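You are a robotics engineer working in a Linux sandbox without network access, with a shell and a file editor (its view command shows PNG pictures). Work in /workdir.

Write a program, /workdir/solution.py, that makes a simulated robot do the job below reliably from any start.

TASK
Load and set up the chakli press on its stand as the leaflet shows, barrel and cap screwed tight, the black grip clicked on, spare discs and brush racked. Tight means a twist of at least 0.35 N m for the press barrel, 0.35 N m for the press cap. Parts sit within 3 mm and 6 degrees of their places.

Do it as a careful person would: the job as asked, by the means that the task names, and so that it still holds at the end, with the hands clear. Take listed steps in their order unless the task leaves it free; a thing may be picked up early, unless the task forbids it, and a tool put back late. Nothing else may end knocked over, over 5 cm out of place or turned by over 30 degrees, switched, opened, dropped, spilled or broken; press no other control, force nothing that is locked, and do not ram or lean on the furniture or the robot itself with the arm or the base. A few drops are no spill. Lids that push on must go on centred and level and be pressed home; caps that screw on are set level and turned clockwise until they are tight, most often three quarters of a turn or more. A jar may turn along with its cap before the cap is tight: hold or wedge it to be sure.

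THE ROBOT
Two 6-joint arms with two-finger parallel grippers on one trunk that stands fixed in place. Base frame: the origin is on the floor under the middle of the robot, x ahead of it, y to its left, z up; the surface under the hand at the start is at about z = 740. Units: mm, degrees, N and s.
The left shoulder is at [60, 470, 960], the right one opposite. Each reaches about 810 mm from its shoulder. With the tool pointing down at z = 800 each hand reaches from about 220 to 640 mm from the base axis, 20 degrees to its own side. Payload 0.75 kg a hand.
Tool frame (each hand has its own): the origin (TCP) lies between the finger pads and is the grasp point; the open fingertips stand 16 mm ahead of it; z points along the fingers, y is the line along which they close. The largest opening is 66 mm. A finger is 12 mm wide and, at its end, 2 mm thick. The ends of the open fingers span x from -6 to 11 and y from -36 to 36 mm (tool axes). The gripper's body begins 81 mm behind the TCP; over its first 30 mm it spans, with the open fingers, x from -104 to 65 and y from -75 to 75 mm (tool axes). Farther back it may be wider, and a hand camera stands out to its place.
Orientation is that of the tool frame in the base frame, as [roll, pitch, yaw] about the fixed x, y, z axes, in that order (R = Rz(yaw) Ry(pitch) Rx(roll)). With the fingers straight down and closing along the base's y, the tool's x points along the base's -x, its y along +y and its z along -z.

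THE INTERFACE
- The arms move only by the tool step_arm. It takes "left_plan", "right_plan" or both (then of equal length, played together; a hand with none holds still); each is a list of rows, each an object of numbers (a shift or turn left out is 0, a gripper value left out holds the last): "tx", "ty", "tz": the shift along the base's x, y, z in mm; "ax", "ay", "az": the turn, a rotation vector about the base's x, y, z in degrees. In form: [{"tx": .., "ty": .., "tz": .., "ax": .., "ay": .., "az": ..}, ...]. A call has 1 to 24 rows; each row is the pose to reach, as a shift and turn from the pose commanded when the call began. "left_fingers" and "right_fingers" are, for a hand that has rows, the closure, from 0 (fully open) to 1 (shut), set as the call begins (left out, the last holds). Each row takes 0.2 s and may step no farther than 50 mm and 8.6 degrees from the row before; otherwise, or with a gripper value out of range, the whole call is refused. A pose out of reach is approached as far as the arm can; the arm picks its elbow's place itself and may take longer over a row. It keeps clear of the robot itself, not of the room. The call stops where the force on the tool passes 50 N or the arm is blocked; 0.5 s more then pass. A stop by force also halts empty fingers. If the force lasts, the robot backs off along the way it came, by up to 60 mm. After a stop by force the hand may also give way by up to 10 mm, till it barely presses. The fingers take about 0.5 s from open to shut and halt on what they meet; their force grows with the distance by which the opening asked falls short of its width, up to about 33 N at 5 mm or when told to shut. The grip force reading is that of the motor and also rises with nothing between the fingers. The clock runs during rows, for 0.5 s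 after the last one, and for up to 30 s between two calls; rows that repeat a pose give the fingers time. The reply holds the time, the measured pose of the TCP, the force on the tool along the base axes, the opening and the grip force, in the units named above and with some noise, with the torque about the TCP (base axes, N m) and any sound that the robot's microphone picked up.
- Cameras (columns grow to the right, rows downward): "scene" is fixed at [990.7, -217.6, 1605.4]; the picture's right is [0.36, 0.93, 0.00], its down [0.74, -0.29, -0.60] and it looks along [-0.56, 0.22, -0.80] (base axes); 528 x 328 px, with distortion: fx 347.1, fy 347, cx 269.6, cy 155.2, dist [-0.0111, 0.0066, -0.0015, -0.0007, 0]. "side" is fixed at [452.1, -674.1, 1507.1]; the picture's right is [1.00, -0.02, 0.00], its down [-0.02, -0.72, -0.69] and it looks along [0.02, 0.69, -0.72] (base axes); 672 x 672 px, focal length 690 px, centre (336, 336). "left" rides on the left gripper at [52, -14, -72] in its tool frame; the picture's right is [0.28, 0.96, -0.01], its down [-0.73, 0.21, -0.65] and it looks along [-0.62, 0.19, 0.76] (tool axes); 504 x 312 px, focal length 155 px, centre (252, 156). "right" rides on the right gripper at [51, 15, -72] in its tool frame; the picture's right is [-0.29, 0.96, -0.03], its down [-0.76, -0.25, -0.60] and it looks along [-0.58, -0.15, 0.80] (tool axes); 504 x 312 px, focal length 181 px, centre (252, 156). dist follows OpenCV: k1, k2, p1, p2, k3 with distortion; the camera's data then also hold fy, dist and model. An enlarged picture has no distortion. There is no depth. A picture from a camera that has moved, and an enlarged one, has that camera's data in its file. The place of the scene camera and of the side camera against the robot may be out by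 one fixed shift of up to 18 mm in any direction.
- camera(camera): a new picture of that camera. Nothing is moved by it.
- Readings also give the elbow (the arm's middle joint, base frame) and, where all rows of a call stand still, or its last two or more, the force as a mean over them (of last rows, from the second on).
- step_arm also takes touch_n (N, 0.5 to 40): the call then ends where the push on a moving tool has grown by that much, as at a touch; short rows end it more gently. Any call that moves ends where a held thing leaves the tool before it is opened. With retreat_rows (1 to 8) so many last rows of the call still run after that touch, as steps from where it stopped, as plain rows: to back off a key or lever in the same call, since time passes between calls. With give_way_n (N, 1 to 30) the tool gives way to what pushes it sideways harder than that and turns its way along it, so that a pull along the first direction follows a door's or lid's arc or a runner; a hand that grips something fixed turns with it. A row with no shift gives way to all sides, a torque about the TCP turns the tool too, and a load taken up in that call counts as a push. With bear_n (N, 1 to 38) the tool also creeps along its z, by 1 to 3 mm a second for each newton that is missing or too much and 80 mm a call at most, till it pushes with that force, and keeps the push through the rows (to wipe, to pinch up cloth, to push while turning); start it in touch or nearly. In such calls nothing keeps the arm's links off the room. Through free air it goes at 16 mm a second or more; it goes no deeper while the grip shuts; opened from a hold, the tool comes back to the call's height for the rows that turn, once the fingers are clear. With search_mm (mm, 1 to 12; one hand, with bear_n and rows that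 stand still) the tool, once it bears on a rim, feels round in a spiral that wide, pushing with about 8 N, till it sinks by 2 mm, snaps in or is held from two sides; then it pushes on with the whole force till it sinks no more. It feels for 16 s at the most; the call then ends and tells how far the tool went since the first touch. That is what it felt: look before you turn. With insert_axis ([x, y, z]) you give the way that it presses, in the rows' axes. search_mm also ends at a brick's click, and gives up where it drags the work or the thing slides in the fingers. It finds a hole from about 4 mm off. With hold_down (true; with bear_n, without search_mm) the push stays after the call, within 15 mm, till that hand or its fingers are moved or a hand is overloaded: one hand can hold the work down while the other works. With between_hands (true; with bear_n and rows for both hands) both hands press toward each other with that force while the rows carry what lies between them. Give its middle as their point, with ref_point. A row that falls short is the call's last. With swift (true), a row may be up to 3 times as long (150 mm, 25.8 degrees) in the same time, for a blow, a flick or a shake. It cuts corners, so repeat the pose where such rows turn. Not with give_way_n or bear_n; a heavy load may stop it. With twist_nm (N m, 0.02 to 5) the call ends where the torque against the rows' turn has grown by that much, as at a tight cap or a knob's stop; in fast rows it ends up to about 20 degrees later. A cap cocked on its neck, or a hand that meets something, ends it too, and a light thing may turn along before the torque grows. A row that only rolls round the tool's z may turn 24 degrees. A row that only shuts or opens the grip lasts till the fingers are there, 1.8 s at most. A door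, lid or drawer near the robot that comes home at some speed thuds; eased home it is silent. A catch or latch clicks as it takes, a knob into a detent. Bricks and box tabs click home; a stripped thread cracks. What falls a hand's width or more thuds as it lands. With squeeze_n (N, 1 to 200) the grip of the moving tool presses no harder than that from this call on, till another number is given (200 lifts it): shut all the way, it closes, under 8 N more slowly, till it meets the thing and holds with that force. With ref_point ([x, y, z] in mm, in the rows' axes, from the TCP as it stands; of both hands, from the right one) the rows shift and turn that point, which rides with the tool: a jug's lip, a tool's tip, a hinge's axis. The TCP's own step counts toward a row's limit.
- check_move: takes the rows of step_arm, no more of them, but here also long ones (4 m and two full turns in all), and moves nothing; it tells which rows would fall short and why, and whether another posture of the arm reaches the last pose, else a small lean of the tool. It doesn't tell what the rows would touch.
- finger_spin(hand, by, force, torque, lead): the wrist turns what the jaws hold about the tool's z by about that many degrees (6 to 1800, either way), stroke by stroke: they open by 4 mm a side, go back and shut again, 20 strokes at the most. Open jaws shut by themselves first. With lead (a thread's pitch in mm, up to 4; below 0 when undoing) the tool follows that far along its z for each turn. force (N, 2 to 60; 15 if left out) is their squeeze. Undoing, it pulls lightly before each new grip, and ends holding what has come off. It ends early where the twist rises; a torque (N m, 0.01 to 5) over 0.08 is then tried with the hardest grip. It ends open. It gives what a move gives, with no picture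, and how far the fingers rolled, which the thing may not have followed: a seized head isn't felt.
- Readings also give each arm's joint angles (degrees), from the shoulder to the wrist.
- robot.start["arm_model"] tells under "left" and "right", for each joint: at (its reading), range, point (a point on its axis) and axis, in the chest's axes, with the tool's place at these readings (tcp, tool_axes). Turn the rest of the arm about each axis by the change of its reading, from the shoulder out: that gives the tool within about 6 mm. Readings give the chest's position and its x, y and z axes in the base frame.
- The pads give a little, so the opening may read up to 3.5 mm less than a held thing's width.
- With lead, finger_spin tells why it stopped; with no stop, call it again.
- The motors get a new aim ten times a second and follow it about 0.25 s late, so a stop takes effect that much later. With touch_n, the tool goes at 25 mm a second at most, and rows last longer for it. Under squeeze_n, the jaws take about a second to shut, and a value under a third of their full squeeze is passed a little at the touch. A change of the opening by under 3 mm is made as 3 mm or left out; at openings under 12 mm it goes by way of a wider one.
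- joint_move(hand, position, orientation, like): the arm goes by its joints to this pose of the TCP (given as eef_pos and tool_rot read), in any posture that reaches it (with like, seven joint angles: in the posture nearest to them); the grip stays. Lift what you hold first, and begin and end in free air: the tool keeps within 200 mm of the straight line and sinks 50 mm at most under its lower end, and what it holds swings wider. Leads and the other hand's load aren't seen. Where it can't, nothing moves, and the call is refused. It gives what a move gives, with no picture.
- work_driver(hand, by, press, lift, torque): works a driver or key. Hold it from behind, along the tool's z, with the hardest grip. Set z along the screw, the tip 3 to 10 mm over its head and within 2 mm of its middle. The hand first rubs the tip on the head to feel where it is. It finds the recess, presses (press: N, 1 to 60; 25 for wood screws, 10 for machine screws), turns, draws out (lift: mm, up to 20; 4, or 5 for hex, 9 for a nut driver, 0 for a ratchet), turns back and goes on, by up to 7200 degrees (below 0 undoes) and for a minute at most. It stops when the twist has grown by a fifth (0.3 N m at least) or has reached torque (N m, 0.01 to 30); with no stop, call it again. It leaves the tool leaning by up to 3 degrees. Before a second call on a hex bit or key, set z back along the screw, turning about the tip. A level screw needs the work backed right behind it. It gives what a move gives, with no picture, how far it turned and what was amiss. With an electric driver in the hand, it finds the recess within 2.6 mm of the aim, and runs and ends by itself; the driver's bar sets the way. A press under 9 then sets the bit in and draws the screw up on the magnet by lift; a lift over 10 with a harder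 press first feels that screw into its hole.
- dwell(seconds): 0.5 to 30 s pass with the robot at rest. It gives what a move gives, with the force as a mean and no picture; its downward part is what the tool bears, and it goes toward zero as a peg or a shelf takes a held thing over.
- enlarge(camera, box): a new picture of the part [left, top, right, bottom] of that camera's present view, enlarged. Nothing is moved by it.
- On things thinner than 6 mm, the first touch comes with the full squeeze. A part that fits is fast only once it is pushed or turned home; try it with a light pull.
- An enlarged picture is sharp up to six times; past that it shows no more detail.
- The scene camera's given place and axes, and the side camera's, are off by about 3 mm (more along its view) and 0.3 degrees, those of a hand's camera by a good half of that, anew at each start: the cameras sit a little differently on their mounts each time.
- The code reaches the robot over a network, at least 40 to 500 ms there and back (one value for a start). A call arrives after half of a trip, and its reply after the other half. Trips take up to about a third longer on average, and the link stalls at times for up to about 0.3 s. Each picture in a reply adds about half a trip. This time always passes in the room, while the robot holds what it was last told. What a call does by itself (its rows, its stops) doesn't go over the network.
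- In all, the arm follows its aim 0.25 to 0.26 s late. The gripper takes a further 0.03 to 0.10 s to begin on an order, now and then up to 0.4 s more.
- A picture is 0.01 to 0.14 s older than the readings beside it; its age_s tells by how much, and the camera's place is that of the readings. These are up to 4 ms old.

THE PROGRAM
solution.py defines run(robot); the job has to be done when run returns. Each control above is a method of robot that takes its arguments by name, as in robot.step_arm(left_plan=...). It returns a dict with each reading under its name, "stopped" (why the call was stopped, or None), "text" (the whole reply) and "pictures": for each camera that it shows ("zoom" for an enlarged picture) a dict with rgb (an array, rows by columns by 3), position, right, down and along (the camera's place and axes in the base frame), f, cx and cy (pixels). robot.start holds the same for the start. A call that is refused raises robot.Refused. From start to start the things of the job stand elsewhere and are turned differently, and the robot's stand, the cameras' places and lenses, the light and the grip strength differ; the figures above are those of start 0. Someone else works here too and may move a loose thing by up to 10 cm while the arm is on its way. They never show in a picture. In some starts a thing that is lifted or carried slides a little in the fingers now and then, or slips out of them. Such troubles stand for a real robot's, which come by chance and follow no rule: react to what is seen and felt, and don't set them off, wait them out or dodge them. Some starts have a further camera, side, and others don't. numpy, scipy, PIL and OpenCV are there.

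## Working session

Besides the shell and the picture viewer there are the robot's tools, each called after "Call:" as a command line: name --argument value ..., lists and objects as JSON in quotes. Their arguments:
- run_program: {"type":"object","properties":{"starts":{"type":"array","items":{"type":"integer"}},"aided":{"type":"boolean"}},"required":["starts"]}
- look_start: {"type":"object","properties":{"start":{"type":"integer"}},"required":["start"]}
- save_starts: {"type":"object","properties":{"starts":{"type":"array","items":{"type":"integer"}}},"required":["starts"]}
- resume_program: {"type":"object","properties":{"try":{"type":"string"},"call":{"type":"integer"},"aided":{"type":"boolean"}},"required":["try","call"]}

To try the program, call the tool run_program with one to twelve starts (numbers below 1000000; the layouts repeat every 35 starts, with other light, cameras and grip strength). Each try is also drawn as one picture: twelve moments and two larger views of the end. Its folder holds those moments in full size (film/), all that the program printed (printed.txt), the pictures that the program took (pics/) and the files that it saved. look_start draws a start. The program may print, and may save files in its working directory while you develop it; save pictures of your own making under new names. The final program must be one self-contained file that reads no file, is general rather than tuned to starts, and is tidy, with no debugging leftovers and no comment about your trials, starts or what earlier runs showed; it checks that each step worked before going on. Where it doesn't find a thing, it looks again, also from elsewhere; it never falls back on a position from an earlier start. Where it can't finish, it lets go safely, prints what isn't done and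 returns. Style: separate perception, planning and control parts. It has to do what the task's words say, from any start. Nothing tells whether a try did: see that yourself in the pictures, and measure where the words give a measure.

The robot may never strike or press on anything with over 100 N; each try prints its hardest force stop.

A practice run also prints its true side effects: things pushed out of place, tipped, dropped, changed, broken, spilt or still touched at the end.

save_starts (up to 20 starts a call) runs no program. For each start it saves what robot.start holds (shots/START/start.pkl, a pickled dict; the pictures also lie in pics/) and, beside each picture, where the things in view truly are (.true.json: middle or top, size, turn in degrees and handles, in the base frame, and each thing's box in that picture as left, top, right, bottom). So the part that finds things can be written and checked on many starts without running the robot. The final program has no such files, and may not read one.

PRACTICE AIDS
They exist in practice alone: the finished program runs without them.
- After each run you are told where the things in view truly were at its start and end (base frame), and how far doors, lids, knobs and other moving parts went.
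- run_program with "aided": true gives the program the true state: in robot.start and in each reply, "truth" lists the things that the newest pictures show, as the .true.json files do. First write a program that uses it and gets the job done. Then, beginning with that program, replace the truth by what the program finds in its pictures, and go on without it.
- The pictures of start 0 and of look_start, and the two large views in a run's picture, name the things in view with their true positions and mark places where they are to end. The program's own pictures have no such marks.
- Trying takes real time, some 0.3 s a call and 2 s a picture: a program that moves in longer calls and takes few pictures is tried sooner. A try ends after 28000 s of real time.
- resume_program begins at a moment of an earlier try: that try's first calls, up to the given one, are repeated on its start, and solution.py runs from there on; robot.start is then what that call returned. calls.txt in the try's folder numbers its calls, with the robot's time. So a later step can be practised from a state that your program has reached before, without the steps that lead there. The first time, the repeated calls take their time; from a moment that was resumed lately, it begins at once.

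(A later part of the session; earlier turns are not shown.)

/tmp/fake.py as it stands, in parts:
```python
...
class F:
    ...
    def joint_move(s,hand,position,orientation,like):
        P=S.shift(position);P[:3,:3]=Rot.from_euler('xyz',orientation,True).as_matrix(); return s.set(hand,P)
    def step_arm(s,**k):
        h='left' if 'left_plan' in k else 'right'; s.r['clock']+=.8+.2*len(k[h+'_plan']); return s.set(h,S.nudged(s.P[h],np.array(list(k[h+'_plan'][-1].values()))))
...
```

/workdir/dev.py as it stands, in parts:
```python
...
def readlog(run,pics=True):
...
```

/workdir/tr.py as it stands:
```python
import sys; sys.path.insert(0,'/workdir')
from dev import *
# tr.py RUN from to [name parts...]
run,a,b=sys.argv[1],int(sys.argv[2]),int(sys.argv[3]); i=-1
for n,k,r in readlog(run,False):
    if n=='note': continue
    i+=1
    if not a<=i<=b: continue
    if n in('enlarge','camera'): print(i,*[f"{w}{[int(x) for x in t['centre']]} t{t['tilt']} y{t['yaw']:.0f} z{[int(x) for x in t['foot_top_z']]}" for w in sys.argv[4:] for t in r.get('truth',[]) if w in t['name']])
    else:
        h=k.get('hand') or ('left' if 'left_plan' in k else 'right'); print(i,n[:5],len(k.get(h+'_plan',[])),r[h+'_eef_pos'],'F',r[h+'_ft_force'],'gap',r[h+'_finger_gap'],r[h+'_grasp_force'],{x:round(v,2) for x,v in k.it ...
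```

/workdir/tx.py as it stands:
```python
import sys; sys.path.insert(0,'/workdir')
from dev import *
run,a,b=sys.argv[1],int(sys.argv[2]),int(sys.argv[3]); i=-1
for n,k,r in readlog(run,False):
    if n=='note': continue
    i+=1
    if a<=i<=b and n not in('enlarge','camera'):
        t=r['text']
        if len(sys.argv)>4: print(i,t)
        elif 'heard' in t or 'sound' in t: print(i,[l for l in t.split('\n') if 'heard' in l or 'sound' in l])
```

```bash
cd /workdir && cat > ty.py <<'E'
import sys; sys.path.insert(0,'/workdir')
from dev import *
# ty.py RUN from to names : z and yaw only, when changed
run,a,b=sys.argv[1],int(sys.argv[2]),int(sys.argv[3]); i=-1; last=None
for n,k,r in readlog(run,False):
    if n=='note': continue
    i+=1
    if not a<=i<=b or not r.get('truth'): continue
    s=' '.join(f"{w} z{t['centre'][2]} y{t['yaw']} t{t['tilt']}|" for w in sys.argv[4:] for t in r.get('truth',[]) if w in t['name'])
    if s!=last: print(i,n[:4],s)
    last=s
E
python ty.py 013_start33 296 340 stand "press ring" barrel;  python ty.py 013_start33 535 580 stand "press ring" barrel wing cap; python ty.py 013_start12 312 360 stand "press ring" barrel; python ty.py 013_start12 555 602 stand "press ring" barrel wing cap;python ty.py 013_start12 360 640 star dough plunger palm | cut -c1-150 | head -30
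python - <<'E'
import sys; sys.path.insert(0,'/workdir')
from dev import *
i=-1
for n,k,r in readlog('013_start33',False):
    if n=='note': continue
    i+=1
    if i==609:
        print([k for k in r]); 
        for t in r['truth']:
            if any(w in t['name'] for w in ('dough','palm','cap','plunger')): print(t)
E
```

```text
296 step stand z761.0 y-5.0 t0| press ring z766.0 y-67.0 t0| barrel z811.0 y-160.0 t0|
308 step stand z761.0 y-5.0 t0| press ring z766.0 y-67.0 t0| barrel z811.0 y-170.0 t0|
309 step stand z761.0 y-5.0 t0| press ring z766.0 y-67.0 t0| barrel z811.0 y-180.0 t0|
310 step stand z761.0 y-5.0 t0| press ring z766.0 y-67.0 t0| barrel z811.0 y170.0 t0|
311 step stand z761.0 y-5.0 t0| press ring z766.0 y-67.0 t0| barrel z811.0 y160.0 t0|
312 step stand z761.0 y-5.0 t0| press ring z766.0 y-67.0 t0| barrel z811.0 y150.0 t0|
313 step stand z761.0 y-5.0 t0| press ring z766.0 y-67.0 t0| barrel z811.0 y140.0 t0|
314 step stand z761.0 y-5.0 t0| press ring z766.0 y-67.0 t0| barrel z811.0 y130.0 t0|
315 step stand z761.0 y-5.0 t0| press ring z766.0 y-67.0 t0| barrel z811.0 y120.0 t0|
316 step stand z761.0 y-5.0 t0| press ring z766.0 y-67.0 t0| barrel z810.0 y110.0 t0|
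317 step stand z761.0 y-5.0 t0| press ring z766.0 y-67.0 t0| barrel z810.0 y100.0 t0|
318 step stand z761.0 y-5.0 t0| press ring z766.0 y-67.0 t0| barrel z810.0 y90.0 t0|
319 step stand z761.0 y-5.0 t0| press ring z766.0 y-67.0 t0| barrel z810.0 y80.0 t0|
320 step stand z761.0 y-5.0 t0| press ring z766.0 y-67.0 t0| barrel z810.0 y70.0 t0|
321 step stand z761.0 y-5.0 t0| press ring z766.0 y-67.0 t0| barrel z810.0 y60.0 t0|
322 step stand z761.0 y-5.0 t0| press ring z766.0 y-67.0 t0| barrel z810.0 y50.0 t0|
323 step stand z761.0 y-5.0 t0| press ring z766.0 y-66.0 t0| barrel z810.0 y40.0 t0|
324 step stand z761.0 y-5.0 t0| press ring z766.0 y-67.0 t0| barrel z810.0 y32.0 t0|
535 enla stand z761.0 y-5.0 t0| press ring z766.0 y-67.0 t0| barrel z810.0 y32.0 t0| wing z839.0 y-6.0 t0| cap z857.0 y138.0 t0|
547 step stand z761.0 y-5.0 t0| press ring z766.0 y-67.0 t0| barrel z810.0 y32.0 t0| wing z839.0 y-6.0 t0| cap z857.0 y128.0 t0|
548 step stand z761.0 y-5.0 t0| press ring z766.0 y-67.0 t0| barrel z810.0 y32.0 t0| wing z839.0 y-6.0 t0| cap z857.0 y118.0 t0|
549 step stand z761.0 y-5.0 t0| press ring z766.0 y-67.0 t0| barrel z810.0 y32.0 t0| wing z839.0 y-6.0 t0| cap z857.0 y108.0 t0|
550 step stand z761.0 y-5.0 t0| press ring z766.0 y-67.0 t0| barrel z810.0 y32.0 t0| wing z839.0 y-6.0 t0| cap z857.0 y98.0 t0|
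551 step stand z761.0 y-5.0 t0| press ring z766.0 y-67.0 t0| barrel z810.0 y32.0 t0| wing z839.0 y-6.0 t0| cap z857.0 y88.0 t0|
552 step stand z761.0 y-5.0 t0| press ring z766.0 y-67.0 t0| barrel z810.0 y32.0 t0| wing z839.0 y-6.0 t0| cap z857.0 y78.0 t0|
553 step stand z761.0 y-5.0 t0| press ring z766.0 y-67.0 t0| barrel z810.0 y32.0 t0| wing z839.0 y-6.0 t0| cap z857.0 y68.0 t0|
554 step stand z761.0 y-5.0 t0| press ring z766.0 y-67.0 t0| barrel z810.0 y32.0 t0| wing z839.0 y-6.0 t0| cap z857.0 y58.0 t0|
555 step stand z761.0 y-5.0 t0| press ring z766.0 y-67.0 t0| barrel z810.0 y32.0 t0| wing z839.0 y-6.0 t0| cap z857.0 y48.0 t0|
556 step stand z761.0 y-5.0 t0| press ring z766.0 y-67.0 t0| barrel z810.0 y32.0 t0| wing z839.0 y-6.0 t0| cap z857.0 y38.0 t0|
557 step stand z761.0 y-5.0 t0| press ring z766.0 y-67.0 t0| barrel z810.0 y32.0 t0| wing z839.0 y-6.0 t0| cap z857.0 y28.0 t0|
558 step stand z761.0 y-5.0 t0| press ring z766.0 y-67.0 t0| barrel z810.0 y32.0 t0| wing z839.0 y-6.0 t0| cap z857.0 y18.0 t0|
559 step stand z761.0 y-5.0 t0| press ring z766.0 y-67.0 t0| barrel z810.0 y32.0 t0| wing z839.0 y-6.0 t0| cap z856.0 y8.0 t0|
560 step stand z761.0 y-5.0 t0| press ring z766.0 y-67.0 t0| barrel z810.0 y32.0 t0| wing z839.0 y-6.0 t0| cap z856.0 y-2.0 t0|
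561 step stand z761.0 y-5.0 t0| press ring z766.0 y-67.0 t0| barrel z810.0 y32.0 t0| wing z839.0 y-6.0 t0| cap z856.0 y-12.0 t0|
562 step stand z761.0 y-5.0 t0| press ring z766.0 y-67.0 t0| barrel z810.0 y32.0 t0| wing z839.0 y-6.0 t0| cap z856.0 y-22.0 t0|
563 step stand z761.0 y-5.0 t0| press ring z766.0 y-67.0 t0| barrel z810.0 y28.0 t0| wing z839.0 y-10.0 t0| cap z856.0 y-30.0 t0|
564 step stand z761.0 y-5.0 t0| press ring z766.0 y-67.0 t0| barrel z810.0 y27.0 t0| wing z839.0 y-11.0 t0| cap z856.0 y-31.0 t0|
565 step stand z761.0 y-5.0 t0| press ring z766.0 y-67.0 t0| barrel z810.0 y26.0 t0| wing z839.0 y-12.0 t0| cap z856.0 y-33.0 t0|
566 step stand z761.0 y-5.0 t0| press ring z766.0 y-67.0 t0| barrel z810.0 y26.0 t0| wing z839.0 y-13.0 t0| cap z856.0 y-34.0 t0|
567 step stand z761.0 y-5.0 t0| press ring z766.0 y-67.0 t0| barrel z810.0 y25.0 t0| wing z839.0 y-13.0 t0| cap z856.0 y-35.0 t0|
569 step stand z761.0 y-5.0 t0| press ring z766.0 y-67.0 t0| barrel z810.0 y25.0 t0| wing z839.0 y-14.0 t0| cap z856.0 y-36.0 t0|
312 step stand z764.0 y-21.0 t0| press ring z769.0 y-82.0 t0| barrel z812.0 y166.0 t0|
325 step stand z764.0 y-21.0 t0| press ring z769.0 y-82.0 t0| barrel z812.0 y157.0 t0|
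326 step stand z764.0 y-21.0 t0| press ring z769.0 y-82.0 t0| barrel z812.0 y147.0 t0|
327 step stand z764.0 y-21.0 t0| press ring z769.0 y-82.0 t0| barrel z812.0 y137.0 t0|
328 step stand z764.0 y-21.0 t0| press ring z769.0 y-82.0 t0| barrel z812.0 y127.0 t0|
329 step stand z764.0 y-21.0 t0| press ring z769.0 y-82.0 t0| barrel z812.0 y117.0 t0|
330 step stand z764.0 y-21.0 t0| press ring z769.0 y-82.0 t0| barrel z812.0 y107.0 t0|
331 step stand z764.0 y-21.0 t0| press ring z769.0 y-82.0 t0| barrel z812.0 y97.0 t0|
332 step stand z764.0 y-21.0 t0| press ring z769.0 y-82.0 t0| barrel z812.0 y87.0 t0|
333 step stand z764.0 y-21.0 t0| press ring z769.0 y-82.0 t0| barrel z812.0 y78.0 t0|
334 step stand z764.0 y-21.0 t0| press ring z769.0 y-82.0 t0| barrel z812.0 y67.0 t0|
335 step stand z764.0 y-21.0 t0| press ring z769.0 y-82.0 t0| barrel z812.0 y58.0 t0|
336 step stand z764.0 y-21.0 t0| press ring z769.0 y-82.0 t0| barrel z811.0 y48.0 t0|
337 step stand z764.0 y-21.0 t0| press ring z769.0 y-82.0 t0| barrel z811.0 y38.0 t0|
338 step stand z764.0 y-21.0 t0| press ring z769.0 y-82.0 t0| barrel z811.0 y28.0 t0|
339 step stand z764.0 y-21.0 t0| press ring z769.0 y-82.0 t0| barrel z811.0 y18.0 t0|
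340 step stand z764.0 y-21.0 t0| press ring z769.0 y-82.0 t0| barrel z811.0 y8.0 t0|
341 step stand z764.0 y-21.0 t0| press ring z769.0 y-82.0 t0| barrel z811.0 y-2.0 t0|
342 step stand z764.0 y-21.0 t0| press ring z769.0 y-82.0 t0| barrel z811.0 y-12.0 t0|
343 step stand z764.0 y-21.0 t0| press ring z769.0 y-82.0 t0| barrel z811.0 y-22.0 t0|
344 step stand z764.0 y-21.0 t0| press ring z769.0 y-82.0 t0| barrel z811.0 y-31.0 t0|
345 step stand z764.0 y-21.0 t0| press ring z769.0 y-83.0 t0| barrel z811.0 y-34.0 t0|
346 step stand z764.0 y-21.0 t0| press ring z769.0 y-83.0 t0| barrel z811.0 y-35.0 t0|
347 step stand z764.0 y-21.0 t0| press ring z769.0 y-83.0 t0| barrel z811.0 y-36.0 t0|
348 step stand z764.0 y-21.0 t0| press ring z769.0 y-83.0 t0| barrel z811.0 y-37.0 t0|
555 step stand z764.0 y-21.0 t0| press ring z769.0 y-82.0 t0| barrel z811.0 y-36.0 t0| wing z839.0 y-22.0 t0| cap z856.0 y-100.0 t0|
568 step stand z764.0 y-21.0 t0| press ring z769.0 y-82.0 t0| barrel z811.0 y-36.0 t0| wing z839.0 y-22.0 t0| cap z856.0 y-109.0 t0|
569 step stand z764.0 y-21.0 t0| press ring z769.0 y-82.0 t0| barrel z811.0 y-36.0 t0| wing z839.0 y-22.0 t0| cap z856.0 y-119.0 t0|
570 step stand z764.0 y-21.0 t0| press ring z769.0 y-82.0 t0| barrel z811.0 y-36.0 t0| wing z839.0 y-22.0 t0| cap z856.0 y-129.0 t0|
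571 step stand z764.0 y-21.0 t0| press ring z769.0 y-82.0 t0| barrel z811.0 y-36.0 t0| wing z839.0 y-22.0 t0| cap z856.0 y-139.0 t0|
572 step stand z764.0 y-21.0 t0| press ring z769.0 y-82.0 t0| barrel z811.0 y-36.0 t0| wing z839.0 y-22.0 t0| cap z856.0 y-149.0 t0|
573 step stand z764.0 y-21.0 t0| press ring z769.0 y-82.0 t0| barrel z811.0 y-36.0 t0| wing z839.0 y-22.0 t0| cap z856.0 y-159.0 t0|
574 step stand z764.0 y-21.0 t0| press ring z769.0 y-82.0 t0| barrel z811.0 y-36.0 t0| wing z839.0 y-22.0 t0| cap z856.0 y-169.0 t0|
575 step stand z764.0 y-21.0 t0| press ring z769.0 y-82.0 t0| barrel z811.0 y-36.0 t0| wing z839.0 y-22.0 t0| cap z856.0 y-179.0 t0|
576 step stand z764.0 y-21.0 t0| press ring z769.0 y-82.0 t0| barrel z811.0 y-37.0 t0| wing z839.0 y-22.0 t0| cap z856.0 y171.0 t0|
577 step stand z764.0 y-21.0 t0| press ring z769.0 y-82.0 t0| barrel z811.0 y-37.0 t0| wing z839.0 y-22.0 t0| cap z856.0 y161.0 t0|
578 step stand z764.0 y-21.0 t0| press ring z769.0 y-83.0 t0| barrel z811.0 y-37.0 t0| wing z839.0 y-22.0 t0| cap z856.0 y151.0 t0|
579 step stand z764.0 y-21.0 t0| press ring z769.0 y-83.0 t0| barrel z811.0 y-37.0 t0| wing z839.0 y-22.0 t0| cap z856.0 y141.0 t0|
580 step stand z764.0 y-21.0 t0| press ring z769.0 y-82.0 t0| barrel z811.0 y-37.0 t0| wing z839.0 y-22.0 t0| cap z856.0 y131.0 t0|
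581 step stand z764.0 y-21.0 t0| press ring z769.0 y-83.0 t0| barrel z811.0 y-37.0 t0| wing z839.0 y-22.0 t0| cap z856.0 y121.0 t0|
582 step stand z764.0 y-21.0 t0| press ring z769.0 y-83.0 t0| barrel z811.0 y-37.0 t0| wing z839.0 y-22.0 t0| cap z856.0 y110.0 t0|
583 step stand z764.0 y-21.0 t0| press ring z769.0 y-83.0 t0| barrel z811.0 y-37.0 t0| wing z839.0 y-22.0 t0| cap z855.0 y101.0 t0|
584 step stand z764.0 y-21.0 t0| press ring z769.0 y-83.0 t0| barrel z811.0 y-37.0 t0| wing z839.0 y-22.0 t0| cap z855.0 y91.0 t0|
585 step stand z764.0 y-21.0 t0| press ring z769.0 y-83.0 t0| barrel z811.0 y-37.0 t0| wing z839.0 y-22.0 t0| cap z855.0 y81.0 t0|
586 step stand z764.0 y-21.0 t0| press ring z769.0 y-83.0 t0| barrel z811.0 y-37.0 t0| wing z839.0 y-23.0 t0| cap z855.0 y71.0 t0|
587 step stand z764.0 y-21.0 t0| press ring z769.0 y-83.0 t0| barrel z811.0 y-41.0 t0| wing z839.0 y-27.0 t0| cap z855.0 y64.0 t0|
588 step stand z764.0 y-21.0 t0| press ring z769.0 y-83.0 t0| barrel z811.0 y-42.0 t0| wing z839.0 y-28.0 t0| cap z855.0 y62.0 t0|
590 step stand z764.0 y-21.0 t0| press ring z769.0 y-83.0 t0| barrel z811.0 y-43.0 t0| wing z839.0 y-29.0 t0| cap z855.0 y61.0 t0|
591 step stand z764.0 y-21.0 t0| press ring z769.0 y-83.0 t0| barrel z811.0 y-43.0 t0| wing z839.0 y-30.0 t0| cap z855.0 y59.0 t0|
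593 step stand z764.0 y-21.0 t0| press ring z769.0 y-83.0 t0| barrel z811.0 y-44.0 t0| wing z839.0 y-30.0 t0| cap z855.0 y59.0 t0|
360 join star z767.0 y-53.0 t0| dough z770.0 y-17.0 t0| plunger z797.0 y74.0 t0| palm z767.0 y133.0 t0|
367 step star z767.0 y-53.0 t0| dough z770.0 y-18.0 t0| plunger z797.0 y74.0 t0| palm z767.0 y133.0 t0|
368 step star z767.0 y-53.0 t0| dough z835.0 y-46.0 t1| plunger z797.0 y74.0 t0| palm z767.0 y133.0 t0|
369 step star z767.0 y-53.0 t0| dough z896.0 y-69.0 t1| plunger z797.0 y74.0 t0| palm z767.0 y133.0 t0|
370 enla star z767.0 y-53.0 t0| dough z895.0 y-69.0 t1| plunger z797.0 y74.0 t0| palm z767.0 y133.0 t0|
373 step star z767.0 y-53.0 t0| dough z883.0 y-70.0 t0| plunger z797.0 y74.0 t0| palm z767.0 y133.0 t0|
374 step star z767.0 y-53.0 t0| dough z877.0 y-70.0 t0| plunger z797.0 y74.0 t0| palm z767.0 y133.0 t0|
375 step star z767.0 y-53.0 t0| dough z874.0 y-70.0 t0| plunger z797.0 y74.0 t0| palm z767.0 y133.0 t0|
376 step star z767.0 y-53.0 t0| dough z844.0 y-70.0 t0| plunger z797.0 y74.0 t0| palm z767.0 y133.0 t0|
378 step star z768.0 y-51.0 t0| dough z797.0 y-70.0 t0| plunger z797.0 y74.0 t0| palm z767.0 y133.0 t0|
391 step star z768.0 y-51.0 t0| dough z797.0 y-70.0 t0| plunger z856.0 y20.0 t1| palm z767.0 y133.0 t0|
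392 step star z768.0 y-51.0 t0| dough z797.0 y-70.0 t0| plunger z909.0 y-26.0 t0| palm z767.0 y133.0 t0|
396 step star z768.0 y-51.0 t0| dough z797.0 y-70.0 t0| plunger z898.0 y-25.0 t1| palm z767.0 y133.0 t0|
397 step star z768.0 y-51.0 t0| dough z797.0 y-70.0 t0| plunger z891.0 y-25.0 t1| palm z767.0 y133.0 t0|
398 step star z768.0 y-51.0 t0| dough z797.0 y-70.0 t0| plunger z869.0 y-25.0 t1| palm z767.0 y133.0 t0|
399 step star z768.0 y-51.0 t0| dough z797.0 y-70.0 t0| plunger z868.0 y-25.0 t1| palm z767.0 y133.0 t0|
423 step star z768.0 y-51.0 t0| dough z797.0 y-70.0 t0| plunger z868.0 y-25.0 t2| palm z767.0 y133.0 t0|
424 step star z768.0 y-52.0 t0| dough z797.0 y-70.0 t0| plunger z868.0 y-25.0 t2| palm z767.0 y133.0 t0|
455 step star z768.0 y-52.0 t0| dough z797.0 y-70.0 t0| plunger z867.0 y-25.0 t0| palm z767.0 y133.0 t0|
457 step star z768.0 y-51.0 t0| dough z797.0 y-70.0 t0| plunger z867.0 y-25.0 t0| palm z767.0 y133.0 t0|
474 step star z768.0 y-52.0 t0| dough z797.0 y-70.0 t0| plunger z867.0 y-25.0 t0| palm z767.0 y133.0 t0|
479 step star z768.0 y-52.0 t0| dough z797.0 y-70.0 t0| plunger z867.0 y-26.0 t0| palm z767.0 y133.0 t0|
481 step star z768.0 y-52.0 t0| dough z797.0 y-71.0 t0| plunger z867.0 y-26.0 t0| palm z767.0 y133.0 t0|
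489 step star z768.0 y-53.0 t0| dough z797.0 y-71.0 t0| plunger z867.0 y-26.0 t0| palm z767.0 y133.0 t0|
495 step star z768.0 y-52.0 t0| dough z797.0 y-71.0 t0| plunger z867.0 y-26.0 t0| palm z767.0 y133.0 t0|
575 step star z768.0 y-53.0 t0| dough z797.0 y-71.0 t0| plunger z867.0 y-27.0 t0| palm z767.0 y133.0 t0|
577 step star z768.0 y-53.0 t0| dough z797.0 y-72.0 t0| plunger z867.0 y-27.0 t0| palm z767.0 y133.0 t0|
587 step star z768.0 y-54.0 t0| dough z797.0 y-73.0 t0| plunger z867.0 y-31.0 t0| palm z767.0 y133.0 t0|
588 step star z767.0 y-54.0 t0| dough z797.0 y-73.0 t0| plunger z867.0 y-32.0 t0| palm z767.0 y133.0 t0|
590 step star z767.0 y-54.0 t0| dough z797.0 y-73.0 t0| plunger z867.0 y-33.0 t0| palm z767.0 y133.0 t0|
['stopped', 'text', '2.21 times; it has an f, cx and cy of its own', 'truth', 'pictures']
{'name': 'dough roll', 'centre': [346.0, -35.0, 790.0], 'size': [36.0, 36.0, 58.0], 'yaw': 50.0, 'tilt': 0, 'foot_top_z': [761.0, 820.0]}
{'name': 'press plunger', 'centre': [346.0, -34.0, 860.0], 'size': [40.0, 40.0, 89.0], 'yaw': 54.0, 'tilt': 0, 'foot_top_z': [815.0, 904.0]}
{'name': 'press cap', 'centre': [346.0, -34.0, 856.0], 'size': [56.0, 56.0, 28.0], 'yaw': -35.0, 'tilt': 0, 'foot_top_z': [842.0, 870.0]}
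{'name': 'black palm grip', 'centre': [346.0, -34.0, 905.0], 'size': [42.0, 42.0, 27.0], 'yaw': -82.0, 'tilt': 0, 'foot_top_z': [891.0, 918.0]}
```

```bash
cd /workdir
cat > solution.py <<'E'
def run(robot):
    def T(r,w): return [t for t in r['truth'] if w in t['name']][0]
    def go(a):
        r=robot.step_arm(left_plan=[dict(az=a)]*2)
        s=f"{r['left_tool_rot'][2]:.0f}:{r['left_ft_torque'][2]:.2f}/b{T(r,'barrel')['yaw']:.0f}r{T(r,'press ring')['yaw']:.0f}"+('HEARD' if 'heard' in r['text'] else '')
        return r,s
    for a,n in ((-2,7),(3,12),(-2,22)):
        o=[]
        for i in range(n):
            r,s=go(a); o.append(s)
        print(*o)
E
```

```text
(no output)
```

Call:
resume_program --try "013_start33" --call 325 --aided true

```text
start 33: the program ran to its end; ended at 618 s after 41 calls; force stops 0; side effects: press barrel is still touched; picture: runs/014_start33/film.png
truly, at the start (base frame, mm): press stand middle [377.0, 43.0, 761.0], turned -4.0 degrees; steel press disc middle [384.0, -268.0, 773.0], turned 95.0 degrees; steel press disc middle [414.0, -265.0, 773.0], turned 95.0 degrees; steel press disc middle [444.0, -262.0, 773.0], turned 95.0 degrees; steel press disc middle [474.0, -260.0, 773.0], turned 95.0 degrees; steel press disc middle [504.0, -257.0, 773.0], turned 95.0 degrees; steel press disc middle [534.0, -254.0, 773.0], turned 95.0 degrees; six sided press ring middle [544.0, 175.0, 760.0], turned 4.0 degrees; brass star disc middle [333.0, -175.0, 760.0], turned -81.0 degrees; dough roll middle [278.0, 199.0, 767.0], turned -64.0 degrees; press plunger middle [540.0, 261.0, 795.0], turned 124.0 degrees; steel wing grip middle [362.0, 322.0, 762.0], turned 72.0 degrees; blue disc brush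 middle [494.0, -176.0, 793.0], turned -129.0 degrees; press barrel middle [588.0, 404.0, 773.0], turned 78.0 degrees; press cap middle [451.0, 236.0, 765.0], turned 81.0 degrees; black palm grip middle [415.0, -193.0, 764.0], turned -125.0 degrees
truly, at the end (base frame, mm): press stand middle [349.0, -4.0, 761.0], turned -5.0 degrees; steel press disc middle [384.0, -268.0, 773.0], turned 95.0 degrees; steel press disc middle [414.0, -265.0, 773.0], turned 95.0 degrees; steel press disc middle [444.0, -262.0, 773.0], turned 95.0 degrees; steel press disc middle [474.0, -260.0, 773.0], turned 95.0 degrees; steel press disc middle [504.0, -257.0, 773.0], turned 95.0 degrees; steel press disc middle [534.0, -254.0, 773.0], turned 95.0 degrees; six sided press ring middle [346.0, -34.0, 766.0], turned -67.0 degrees; brass star disc middle [346.0, -33.0, 764.0], turned -78.0 degrees; dough roll middle [278.0, 199.0, 767.0], turned -64.0 degrees; press plunger middle [540.0, 261.0, 795.0], turned 124.0 degrees; steel wing grip middle [362.0, 322.0, 762.0], turned 72.0 degrees; blue disc brush middle [494.0, -176.0, 793.0], turned -129.0 degrees; press barrel middle [346.0, -34.0, 810.0], turned 29.0 degrees; press cap middle [451.0, 236.0, 765.0], turned 81.0 degrees; black palm grip middle [415.0, -193.0, 764.0], turned -125.0 degrees
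-158:-0.05/b31r-67 -160:-0.03/b31r-67 -162:-0.02/b31r-67 -164:0.01/b31r-67 -166:-0.02/b31r-67 -168:-0.05/b31r-67 -170:-0.04/b31r-67
-167:-0.01/b31r-67 -164:-0.03/b31r-67 -161:0.00/b30r-67 -158:0.04/b30r-67 -155:0.00/b30r-67 -152:-0.03/b30r-67 -149:-0.04/b30r-67 -146:-0.03/b30r-67 -143:-0.01/b30r-67 -140:0.00/b30r-67 -137:0.00/b30r-67 -134:0.00/b30r-67
-136:0.00/b30r-67 -138:-0.02/b30r-67 -140:-0.01/b30r-67 -142:0.02/b30r-67 -144:0.01/b30r-67 -146:0.02/b30r-67 -148:0.02/b30r-67 -150:0.02/b30r-67 -152:-0.03/b30r-67 -154:0.00/b29r-67 -156:-0.04/b29r-67 -158:0.00/b29r-67 -160:0.01/b29r-67 -162:-0.04/b29r-67 -164:0.03/b29r-67 -166:0.03/b29r-67 -168:-0.04/b29r-67 -170:-0.01/b29r-67 -172:0.00/b29r-67 -173:-0.02/b29r-67 -176:0.02/b29r-67 -178:0.02/b29r-67
```

```bash
cd /workdir && head -3 runs/013_start33/calls.txt | cut -c1-200; sed -n '320,330p' runs/013_start33/calls.txt | cut -c1-160; wc -l runs/013_start33/calls.txt; grep -n "^\[325 \|^\[326 \|^\[590 \|^\[588 " runs/013_start33/log.txt | cut -c1-40; ls runs/014_start33; head -3 runs/014_start33/calls.txt
```

```text
1 2.4 s joint_move
2 4.3 s joint_move
3 7.0 s step_arm
320 567.2 s step_arm
321 568.7 s step_arm
322 570.1 s step_arm
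323 571.6 s step_arm
324 573.1 s step_arm
325 574.4 s step_arm
326 574.5 s enlarge
327 575.5 s step_arm
328 576.9 s step_arm
329 579.0 s step_arm
330 581.1 s step_arm
679 runs/013_start33/calls.txt
120:[325 574s cpu33] turn 10:0.05/-0.0 2
121:[326 574s cpu33]   held barrel 0.71 
244:[588 985s cpu39]    settle [-0.06  0
246:[590 989s cpu39]    rim 0 [-0.76  0.
calls.txt
film
film.png
printed.txt
solution.py
1 2.4 s joint_move
2 4.3 s joint_move
3 7.0 s step_arm
```

View /workdir/runs/014_start33/film.png

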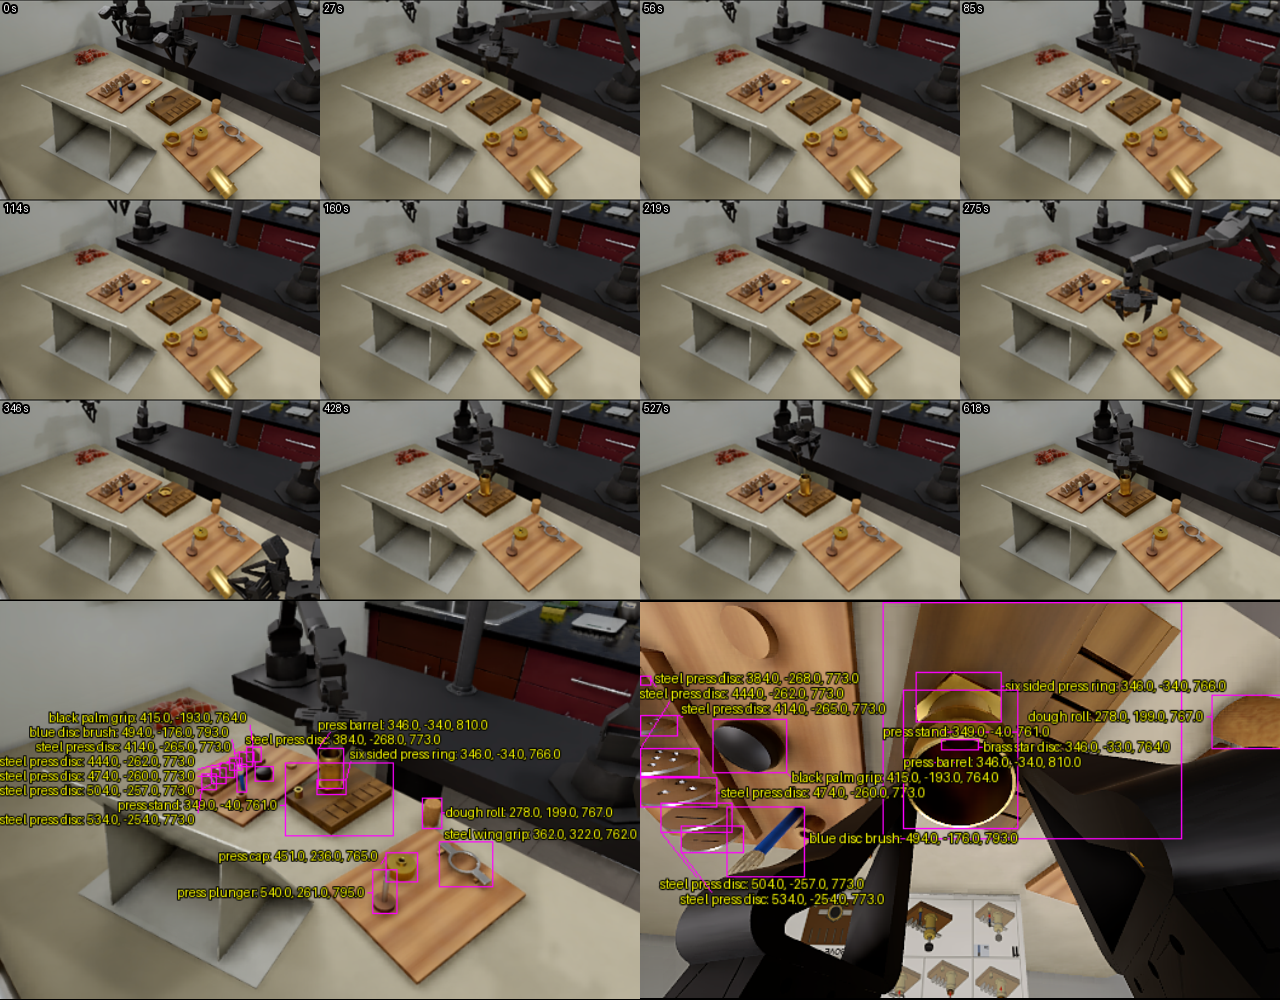

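```bash
cd /workdir && sed -i 's/\[dict(az=a)\]\*2)/[dict(az=a)]*2,left_fingers=1)/' solution.py
```

```text
(no output)
```

Call:
resume_program --try "013_start33" --call 325 --aided true

```text
start 33: the program ran to its end; ended at 618 s after 41 calls; force stops 0; side effects: press barrel is still touched; picture: runs/015_start33/film.png
truly, at the start (base frame, mm): press stand middle [377.0, 43.0, 761.0], turned -4.0 degrees; steel press disc middle [384.0, -268.0, 773.0], turned 95.0 degrees; steel press disc middle [414.0, -265.0, 773.0], turned 95.0 degrees; steel press disc middle [444.0, -262.0, 773.0], turned 95.0 degrees; steel press disc middle [474.0, -260.0, 773.0], turned 95.0 degrees; steel press disc middle [504.0, -257.0, 773.0], turned 95.0 degrees; steel press disc middle [534.0, -254.0, 773.0], turned 95.0 degrees; six sided press ring middle [544.0, 175.0, 760.0], turned 4.0 degrees; brass star disc middle [333.0, -175.0, 760.0], turned -81.0 degrees; dough roll middle [278.0, 199.0, 767.0], turned -64.0 degrees; press plunger middle [540.0, 261.0, 795.0], turned 124.0 degrees; steel wing grip middle [362.0, 322.0, 762.0], turned 72.0 degrees; blue disc brush middle [494.0, -176.0, 793.0], turned -129.0 degrees; press barrel middle [588.0, 404.0, 773.0], turned 78.0 degrees; press cap middle [451.0, 236.0, 765.0], turned 81.0 degrees; black palm grip middle [415.0, -193.0, 764.0], turned -125.0 degrees
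truly, at the end (base frame, mm): press stand middle [349.0, -4.0, 761.0], turned -5.0 degrees; steel press disc middle [384.0, -268.0, 773.0], turned 95.0 degrees; steel press disc middle [414.0, -265.0, 773.0], turned 95.0 degrees; steel press disc middle [444.0, -262.0, 773.0], turned 95.0 degrees; steel press disc middle [474.0, -260.0, 773.0], turned 95.0 degrees; steel press disc middle [504.0, -257.0, 773.0], turned 95.0 degrees; steel press disc middle [534.0, -254.0, 773.0], turned 95.0 degrees; six sided press ring middle [346.0, -34.0, 766.0], turned -67.0 degrees; brass star disc middle [346.0, -33.0, 764.0], turned -78.0 degrees; dough roll middle [278.0, 199.0, 767.0], turned -64.0 degrees; press plunger middle [540.0, 261.0, 795.0], turned 124.0 degrees; steel wing grip middle [362.0, 322.0, 762.0], turned 72.0 degrees; blue disc brush middle [494.0, -176.0, 793.0], turned -129.0 degrees; press barrel middle [346.0, -34.0, 810.0], turned 29.0 degrees; press cap middle [451.0, 236.0, 765.0], turned 81.0 degrees; black palm grip middle [415.0, -193.0, 764.0], turned -125.0 degrees
-158:-0.05/b31r-67 -160:-0.04/b31r-67 -162:-0.02/b31r-67 -164:0.04/b31r-67 -166:-0.02/b31r-67 -168:-0.05/b31r-67 -170:-0.04/b31r-67
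-167:-0.01/b31r-67 -164:-0.03/b31r-67 -161:0.01/b30r-67 -158:-0.03/b30r-67 -155:0.00/b30r-67 -152:0.03/b30r-67 -149:-0.03/b30r-67 -146:0.03/b30r-67 -143:0.01/b30r-67 -140:0.02/b30r-67 -137:-0.04/b30r-67 -134:-0.02/b30r-67
-136:-0.02/b30r-67 -138:-0.03/b30r-67 -140:0.02/b30r-67 -142:-0.03/b30r-67 -144:-0.02/b30r-67 -146:0.04/b30r-67 -148:0.02/b30r-67 -150:0.02/b30r-67 -152:-0.01/b30r-67 -154:0.02/b29r-67 -156:-0.01/b29r-67 -158:0.02/b29r-67 -160:0.00/b29r-67 -161:0.02/b29r-67 -164:-0.01/b29r-67 -166:-0.01/b29r-67 -168:-0.01/b29r-67 -170:0.01/b29r-67 -172:-0.01/b29r-67 -174:-0.02/b29r-67 -176:0.00/b29r-67 -178:0.01/b29r-67
```

```bash
cd /workdir && cat > solution.py <<'E'
def run(robot):
    def T(r,w): return [t for t in r['truth'] if w in t['name']][0]
    def S(r): return f"{r['right_tool_rot'][2]:.1f}:{r['right_ft_torque'][2]:.2f}/b{T(r,'barrel')['yaw']:.0f}r{T(r,'press ring')['yaw']:.0f}"+('HEARD' if 'heard' in r['text'] else '')
    print(*[S(robot.dwell(seconds=t)) for t in (1,2,5,10,20)])
    for a,n in ((-2,7),(3,12),(-2,24)):
        print(*[S(robot.step_arm(right_plan=[dict(az=a)]*2)) for i in range(n)])
E
```

```text
(no output)
```

Call:
resume_program --try "013_start33" --call 325 --aided true

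```text
start 33: the program ran to its end; ended at 662 s after 48 calls; force stops 0; side effects: press barrel is still touched; picture: runs/016_start33/film.png
truly, at the start (base frame, mm): press stand middle [377.0, 43.0, 761.0], turned -4.0 degrees; steel press disc middle [384.0, -268.0, 773.0], turned 95.0 degrees; steel press disc middle [414.0, -265.0, 773.0], turned 95.0 degrees; steel press disc middle [444.0, -262.0, 773.0], turned 95.0 degrees; steel press disc middle [474.0, -260.0, 773.0], turned 95.0 degrees; steel press disc middle [504.0, -257.0, 773.0], turned 95.0 degrees; steel press disc middle [534.0, -254.0, 773.0], turned 95.0 degrees; six sided press ring middle [544.0, 175.0, 760.0], turned 4.0 degrees; brass star disc middle [333.0, -175.0, 760.0], turned -81.0 degrees; dough roll middle [278.0, 199.0, 767.0], turned -64.0 degrees; press plunger middle [540.0, 261.0, 795.0], turned 124.0 degrees; steel wing grip middle [362.0, 322.0, 762.0], turned 72.0 degrees; blue disc brush middle [494.0, -176.0, 793.0], turned -129.0 degrees; press barrel middle [588.0, 404.0, 773.0], turned 78.0 degrees; press cap middle [451.0, 236.0, 765.0], turned 81.0 degrees; black palm grip middle [415.0, -193.0, 764.0], turned -125.0 degrees
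truly, at the end (base frame, mm): press stand middle [349.0, -4.0, 761.0], turned -5.0 degrees; steel press disc middle [384.0, -268.0, 773.0], turned 95.0 degrees; steel press disc middle [414.0, -265.0, 773.0], turned 95.0 degrees; steel press disc middle [444.0, -262.0, 773.0], turned 95.0 degrees; steel press disc middle [474.0, -260.0, 773.0], turned 95.0 degrees; steel press disc middle [504.0, -257.0, 773.0], turned 95.0 degrees; steel press disc middle [534.0, -254.0, 773.0], turned 95.0 degrees; six sided press ring middle [346.0, -34.0, 766.0], turned -67.0 degrees; brass star disc middle [346.0, -33.0, 764.0], turned -80.0 degrees; dough roll middle [278.0, 199.0, 767.0], turned -64.0 degrees; press plunger middle [540.0, 261.0, 795.0], turned 124.0 degrees; steel wing grip middle [362.0, 322.0, 762.0], turned 72.0 degrees; blue disc brush middle [494.0, -176.0, 793.0], turned -129.0 degrees; press barrel middle [346.0, -34.0, 810.0], turned 28.0 degrees; press cap middle [451.0, 236.0, 765.0], turned 81.0 degrees; black palm grip middle [415.0, -193.0, 764.0], turned -125.0 degrees
-140.7:0.56/b31r-67 -141.0:0.49/b31r-67 -141.6:0.44/b30r-67 -142.3:0.32/b30r-67 -142.8:0.25/b29r-67
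-142.9:0.52/b29r-67 -144.5:0.64/b29r-67 -146.8:0.56/b29r-67 -149.1:0.50/b29r-67 -151.2:0.51/b29r-67 -154.0:0.38/b29r-67 -157.1:0.25/b29r-67
-156.7:-0.16/b29r-66 -153.6:-0.14/b32r-63 -152.9:-0.46/b33r-63 -152.1:-0.79/b33r-63 -145.1:-0.15/b40r-63 -141.8:-0.10/b43r-63 -138.2:-0.05/b47r-63 -135.1:-0.06/b50r-63 -132.6:-0.05/b53r-63 -129.4:-0.12/b56r-63 -126.3:-0.09/b59r-63 -123.6:-0.10/b62r-63
-124.2:0.01/b61r-63 -126.5:0.03/b59r-63 -128.0:0.01/b57r-63 -130.0:0.05/b55r-63 -132.2:0.07/b53r-63 -134.1:0.03/b51r-63 -136.0:0.05/b49r-63 -138.0:0.04/b47r-63 -140.2:0.06/b45r-63 -142.0:0.09/b43r-63 -143.7:0.16/b42r-63 -146.0:0.10/b39r-64 -147.4:0.20/b38r-65 -149.6:0.11/b36r-66 -151.0:0.29/b35r-67 -152.1:0.32/b33r-67 -153.8:0.46/b32r-67 -156.3:0.39/b32r-67 -157.0:0.55/b32r-67 -157.9:0.70/b31r-67 -159.2:0.82/b30r-67 -160.6:0.95/b29r-67 -161.7:1.06/b28r-67 -164.3:0.98/b28r-67
```

```bash
cd /workdir && cat > solution.py <<'E'
def run(robot):
    def T(r,w): return [t for t in r['truth'] if w in t['name']][0]['yaw']
    def S(r): return f"{r['right_tool_rot'][2]:.1f}:{r['right_ft_torque'][2]:.2f}/c{T(r,'cap')-T(r,'barrel'):.0f}b{T(r,'barrel')-T(r,'press ring'):.0f}w{T(r,'wing')-T(r,'barrel'):.0f}"+('HEARD' if 'heard' in r['text'] else '')
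    for a,n in ((-1.5,10),(2,12),(-1.5,20)):
        print(*[S(robot.step_arm(right_plan=[dict(az=a)]*2)) for i in range(n)])
E
```

```text
(no output)
```

Call:
resume_program --try "013_start33" --call 562 --aided true

```text
start 33: the program ran to its end; ended at 996 s after 42 calls; force stops 0; side effects: press top is still touched; picture: runs/017_start33/film.png
truly, at the start (base frame, mm): press stand middle [377.0, 43.0, 761.0], turned -4.0 degrees; steel press disc middle [384.0, -268.0, 773.0], turned 95.0 degrees; steel press disc middle [414.0, -265.0, 773.0], turned 95.0 degrees; steel press disc middle [444.0, -262.0, 773.0], turned 95.0 degrees; steel press disc middle [474.0, -260.0, 773.0], turned 95.0 degrees; steel press disc middle [504.0, -257.0, 773.0], turned 95.0 degrees; steel press disc middle [534.0, -254.0, 773.0], turned 95.0 degrees; six sided press ring middle [544.0, 175.0, 760.0], turned 4.0 degrees; brass star disc middle [333.0, -175.0, 760.0], turned -81.0 degrees; dough roll middle [278.0, 199.0, 767.0], turned -64.0 degrees; press plunger middle [540.0, 261.0, 795.0], turned 124.0 degrees; steel wing grip middle [362.0, 322.0, 762.0], turned 72.0 degrees; blue disc brush middle [494.0, -176.0, 793.0], turned -129.0 degrees; press barrel middle [588.0, 404.0, 773.0], turned 78.0 degrees; press cap middle [451.0, 236.0, 765.0], turned 81.0 degrees; black palm grip middle [415.0, -193.0, 764.0], turned -125.0 degrees
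truly, at the end (base frame, mm): press stand middle [349.0, -4.0, 761.0], turned -5.0 degrees; steel press disc middle [384.0, -268.0, 773.0], turned 95.0 degrees; steel press disc middle [414.0, -265.0, 773.0], turned 95.0 degrees; steel press disc middle [444.0, -262.0, 773.0], turned 95.0 degrees; steel press disc middle [474.0, -260.0, 773.0], turned 95.0 degrees; steel press disc middle [504.0, -257.0, 773.0], turned 95.0 degrees; steel press disc middle [534.0, -254.0, 773.0], turned 95.0 degrees; six sided press ring middle [346.0, -34.0, 766.0], turned -67.0 degrees; dough roll middle [345.0, -35.0, 795.0], turned 47.0 degrees; press plunger middle [347.0, -34.0, 869.0], turned 52.0 degrees; steel wing grip middle [346.0, -35.0, 839.0], turned -16.0 degrees; blue disc brush middle [494.0, -176.0, 793.0], turned -129.0 degrees; press barrel middle [346.0, -34.0, 810.0], turned 25.0 degrees; press cap middle [346.0, -34.0, 856.0], turned -36.0 degrees; black palm grip middle [415.0, -193.0, 764.0], turned -125.0 degrees; press disc board middle [426.0, -231.0, 754.0], turned -85.0 degrees
-133.3:0.12/c-55b99w-40 -134.3:0.18/c-55b98w-40 -135.7:0.22/c-55b97w-40 -136.9:0.22/c-57b97w-40 -138.0:0.30/c-57b96w-40 -139.2:0.35/c-57b95w-40 -140.5:0.43/c-58b95w-40 -141.6:0.40/c-58b94w-40 -142.8:0.49/c-59b94w-41 -143.9:0.58/c-59b93w-40
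-144.1:0.27/c-59b93w-40 -144.1:0.02/c-59b93w-40 -143.1:-0.16/c-59b93w-40 -141.7:-0.25/c-59b93w-40 -140.5:-0.40/c-59b93w-40 -138.8:-0.43/c-59b93w-40 -136.0:-0.33/c-59b96w-41 -133.3:-0.18/c-59b98w-40 -130.8:-0.15/c-59b101w-40 -128.7:-0.15/c-59b103w-40 -126.5:-0.12/c-59b105w-40 -124.4:-0.07/c-59b107w-40
-124.7:0.04/c-59b107w-40 -126.0:0.10/c-59b106w-41 -127.4:0.11/c-59b104w-40 -128.7:0.10/c-59b103w-40 -130.5:0.12/c-59b101w-40 -131.7:0.12/c-59b100w-40 -133.3:0.14/c-59b99w-40 -134.6:0.15/c-59b99w-40 -135.6:0.18/c-59b98w-40 -136.8:0.26/c-59b97w-40 -138.2:0.31/c-59b96w-41 -139.0:0.41/c-59b95w-40 -139.9:0.43/c-59b94w-40 -142.1:0.35/c-59b93w-40 -142.6:0.48/c-59b94w-40 -143.7:0.63/c-59b93w-40 -144.9:0.62/c-60b93w-41 -146.1:0.68/c-60b92w-40 -147.7:0.68/c-60b92w-40 -148.7:0.81/c-61b92w-41
```

```bash
cd /workdir && python ty.py 013_start33 318 334 star "press ring" barrel | cut -c1-120; python ty.py 013_start12 342 360 star "press ring" barrel | cut -c1-120; python tx.py 013_start33 324 324 all | grep right; python tx.py 013_start33 360 360 all | grep "eef\|joint ang"; python tr.py 013_start33 320 325 | cut -c1-100
```

```text
318 step star z764.0 y-77.0 t0| press ring z766.0 y-67.0 t0| barrel z810.0 y90.0 t0|
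319 step star z764.0 y-77.0 t0| press ring z766.0 y-67.0 t0| barrel z810.0 y80.0 t0|
320 step star z764.0 y-77.0 t0| press ring z766.0 y-67.0 t0| barrel z810.0 y70.0 t0|
321 step star z764.0 y-77.0 t0| press ring z766.0 y-67.0 t0| barrel z810.0 y60.0 t0|
322 step star z764.0 y-76.0 t0| press ring z766.0 y-67.0 t0| barrel z810.0 y50.0 t0|
323 step star z764.0 y-76.0 t0| press ring z766.0 y-66.0 t0| barrel z810.0 y40.0 t0|
324 step star z764.0 y-77.0 t0| press ring z766.0 y-67.0 t0| barrel z810.0 y32.0 t0|
342 step star z768.0 y-52.0 t0| press ring z769.0 y-82.0 t0| barrel z811.0 y-12.0 t0|
343 step star z768.0 y-52.0 t0| press ring z769.0 y-82.0 t0| barrel z811.0 y-22.0 t0|
344 step star z768.0 y-52.0 t0| press ring z769.0 y-82.0 t0| barrel z811.0 y-31.0 t0|
345 step star z768.0 y-53.0 t0| press ring z769.0 y-83.0 t0| barrel z811.0 y-34.0 t0|
346 step star z768.0 y-54.0 t0| press ring z769.0 y-83.0 t0| barrel z811.0 y-35.0 t0|
347 step star z768.0 y-54.0 t0| press ring z769.0 y-83.0 t0| barrel z811.0 y-36.0 t0|
348 step star z768.0 y-54.0 t0| press ring z769.0 y-83.0 t0| barrel z811.0 y-37.0 t0|
349 step star z767.0 y-54.0 t0| press ring z769.0 y-83.0 t0| barrel z811.0 y-37.0 t0|
351 step star z768.0 y-54.0 t0| press ring z769.0 y-83.0 t0| barrel z811.0 y-37.0 t0|
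352 step star z767.0 y-53.0 t0| press ring z769.0 y-83.0 t0| barrel z811.0 y-37.0 t0|
right_eef_pos: [348.5, -33.8, 854.2]
right_tool_rot: [-179.5, -0.3, -139.5]
right_ft_force: [6.0, 8.7, 5.2]
right_ft_torque: [0.12, 0.36, 0.48]
right_finger_gap: 47.1
right_grasp_force: 32.7
right_joint angles: [56.7, 40.5, 0.0, 68.0, -0.4, 71.9, 16.2]
right_elbow: [191.9, -269.0, 1149.0]
right joints allow a turn about the tool's z of: [150.0, -190.0]
left_eef_pos: [526.6, 259.4, 902.2]
left_joint angles: [26.5, 24.4, 0.0, 88.4, -7.2, 50.8, 33.7]
right_eef_pos: [339.8, -575.1, 999.7]
right_joint angles: [-20.3, -9.7, 0.0, 112.5, -0.4, 77.7, -1.4]
320 step_ 4 [347.6, -32.6, 854.6] F [-7.7, -11.5, 14.8] gap 47.1 32.7 
321 step_ 4 [347.7, -32.9, 854.6] F [3.9, 6.3, 7.6] gap 47.1 33.2 
322 step_ 4 [348.3, -33.1, 854.4] F [-6.7, -9.7, 12.4] gap 47.1 32.9 
323 step_ 4 [348.6, -33.3, 854.3] F [-6.0, -9.8, 12.2] gap 47.1 33.2 
324 step_ 4 [348.5, -33.8, 854.2] F [6.0, 8.7, 5.2] gap 47.1 32.7 
325 step_ 3 [348.6, -33.7, 854.1] F [-5.1, -9.6, 11.7] gap 47.1 33.1 
```

```bash
cd /workdir && cat > solution.py <<'E'
import numpy as np
def run(robot):
    def T(r,w): return [t for t in r['truth'] if w in t['name']][0]['yaw']
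    def S(r): return f"{r['right_tool_rot'][2]:.0f}:{r['right_ft_torque'][2]:.2f}/b{T(r,'barrel')-T(r,'press ring'):.0f}"
    r=robot.joint_move(hand='right',position=[348.5,-33.8,960],orientation=[-179.5,-0.3,-139.5],like=[56.7,40.5,0,68,0,72,16])
    for z in (920,885,880,856):
        d=np.array([348.5,-33.8,z])-r['right_eef_pos']
        r=robot.step_arm(right_plan=[dict(tx=d[0]*k/6,ty=d[1]*k/6,tz=d[2]*k/6) for k in range(1,7)],right_fingers=0)
    r=robot.step_arm(right_plan=[{}]*4,right_fingers=1); print(r['right_eef_pos'],r['right_finger_gap'])
    for a,n in ((-1.5,11),(2,13),(-1.5,23)):
        print(*[S(robot.step_arm(right_plan=[dict(az=a)]*2)) for i in range(n)])
E
```

```text
(no output)
```

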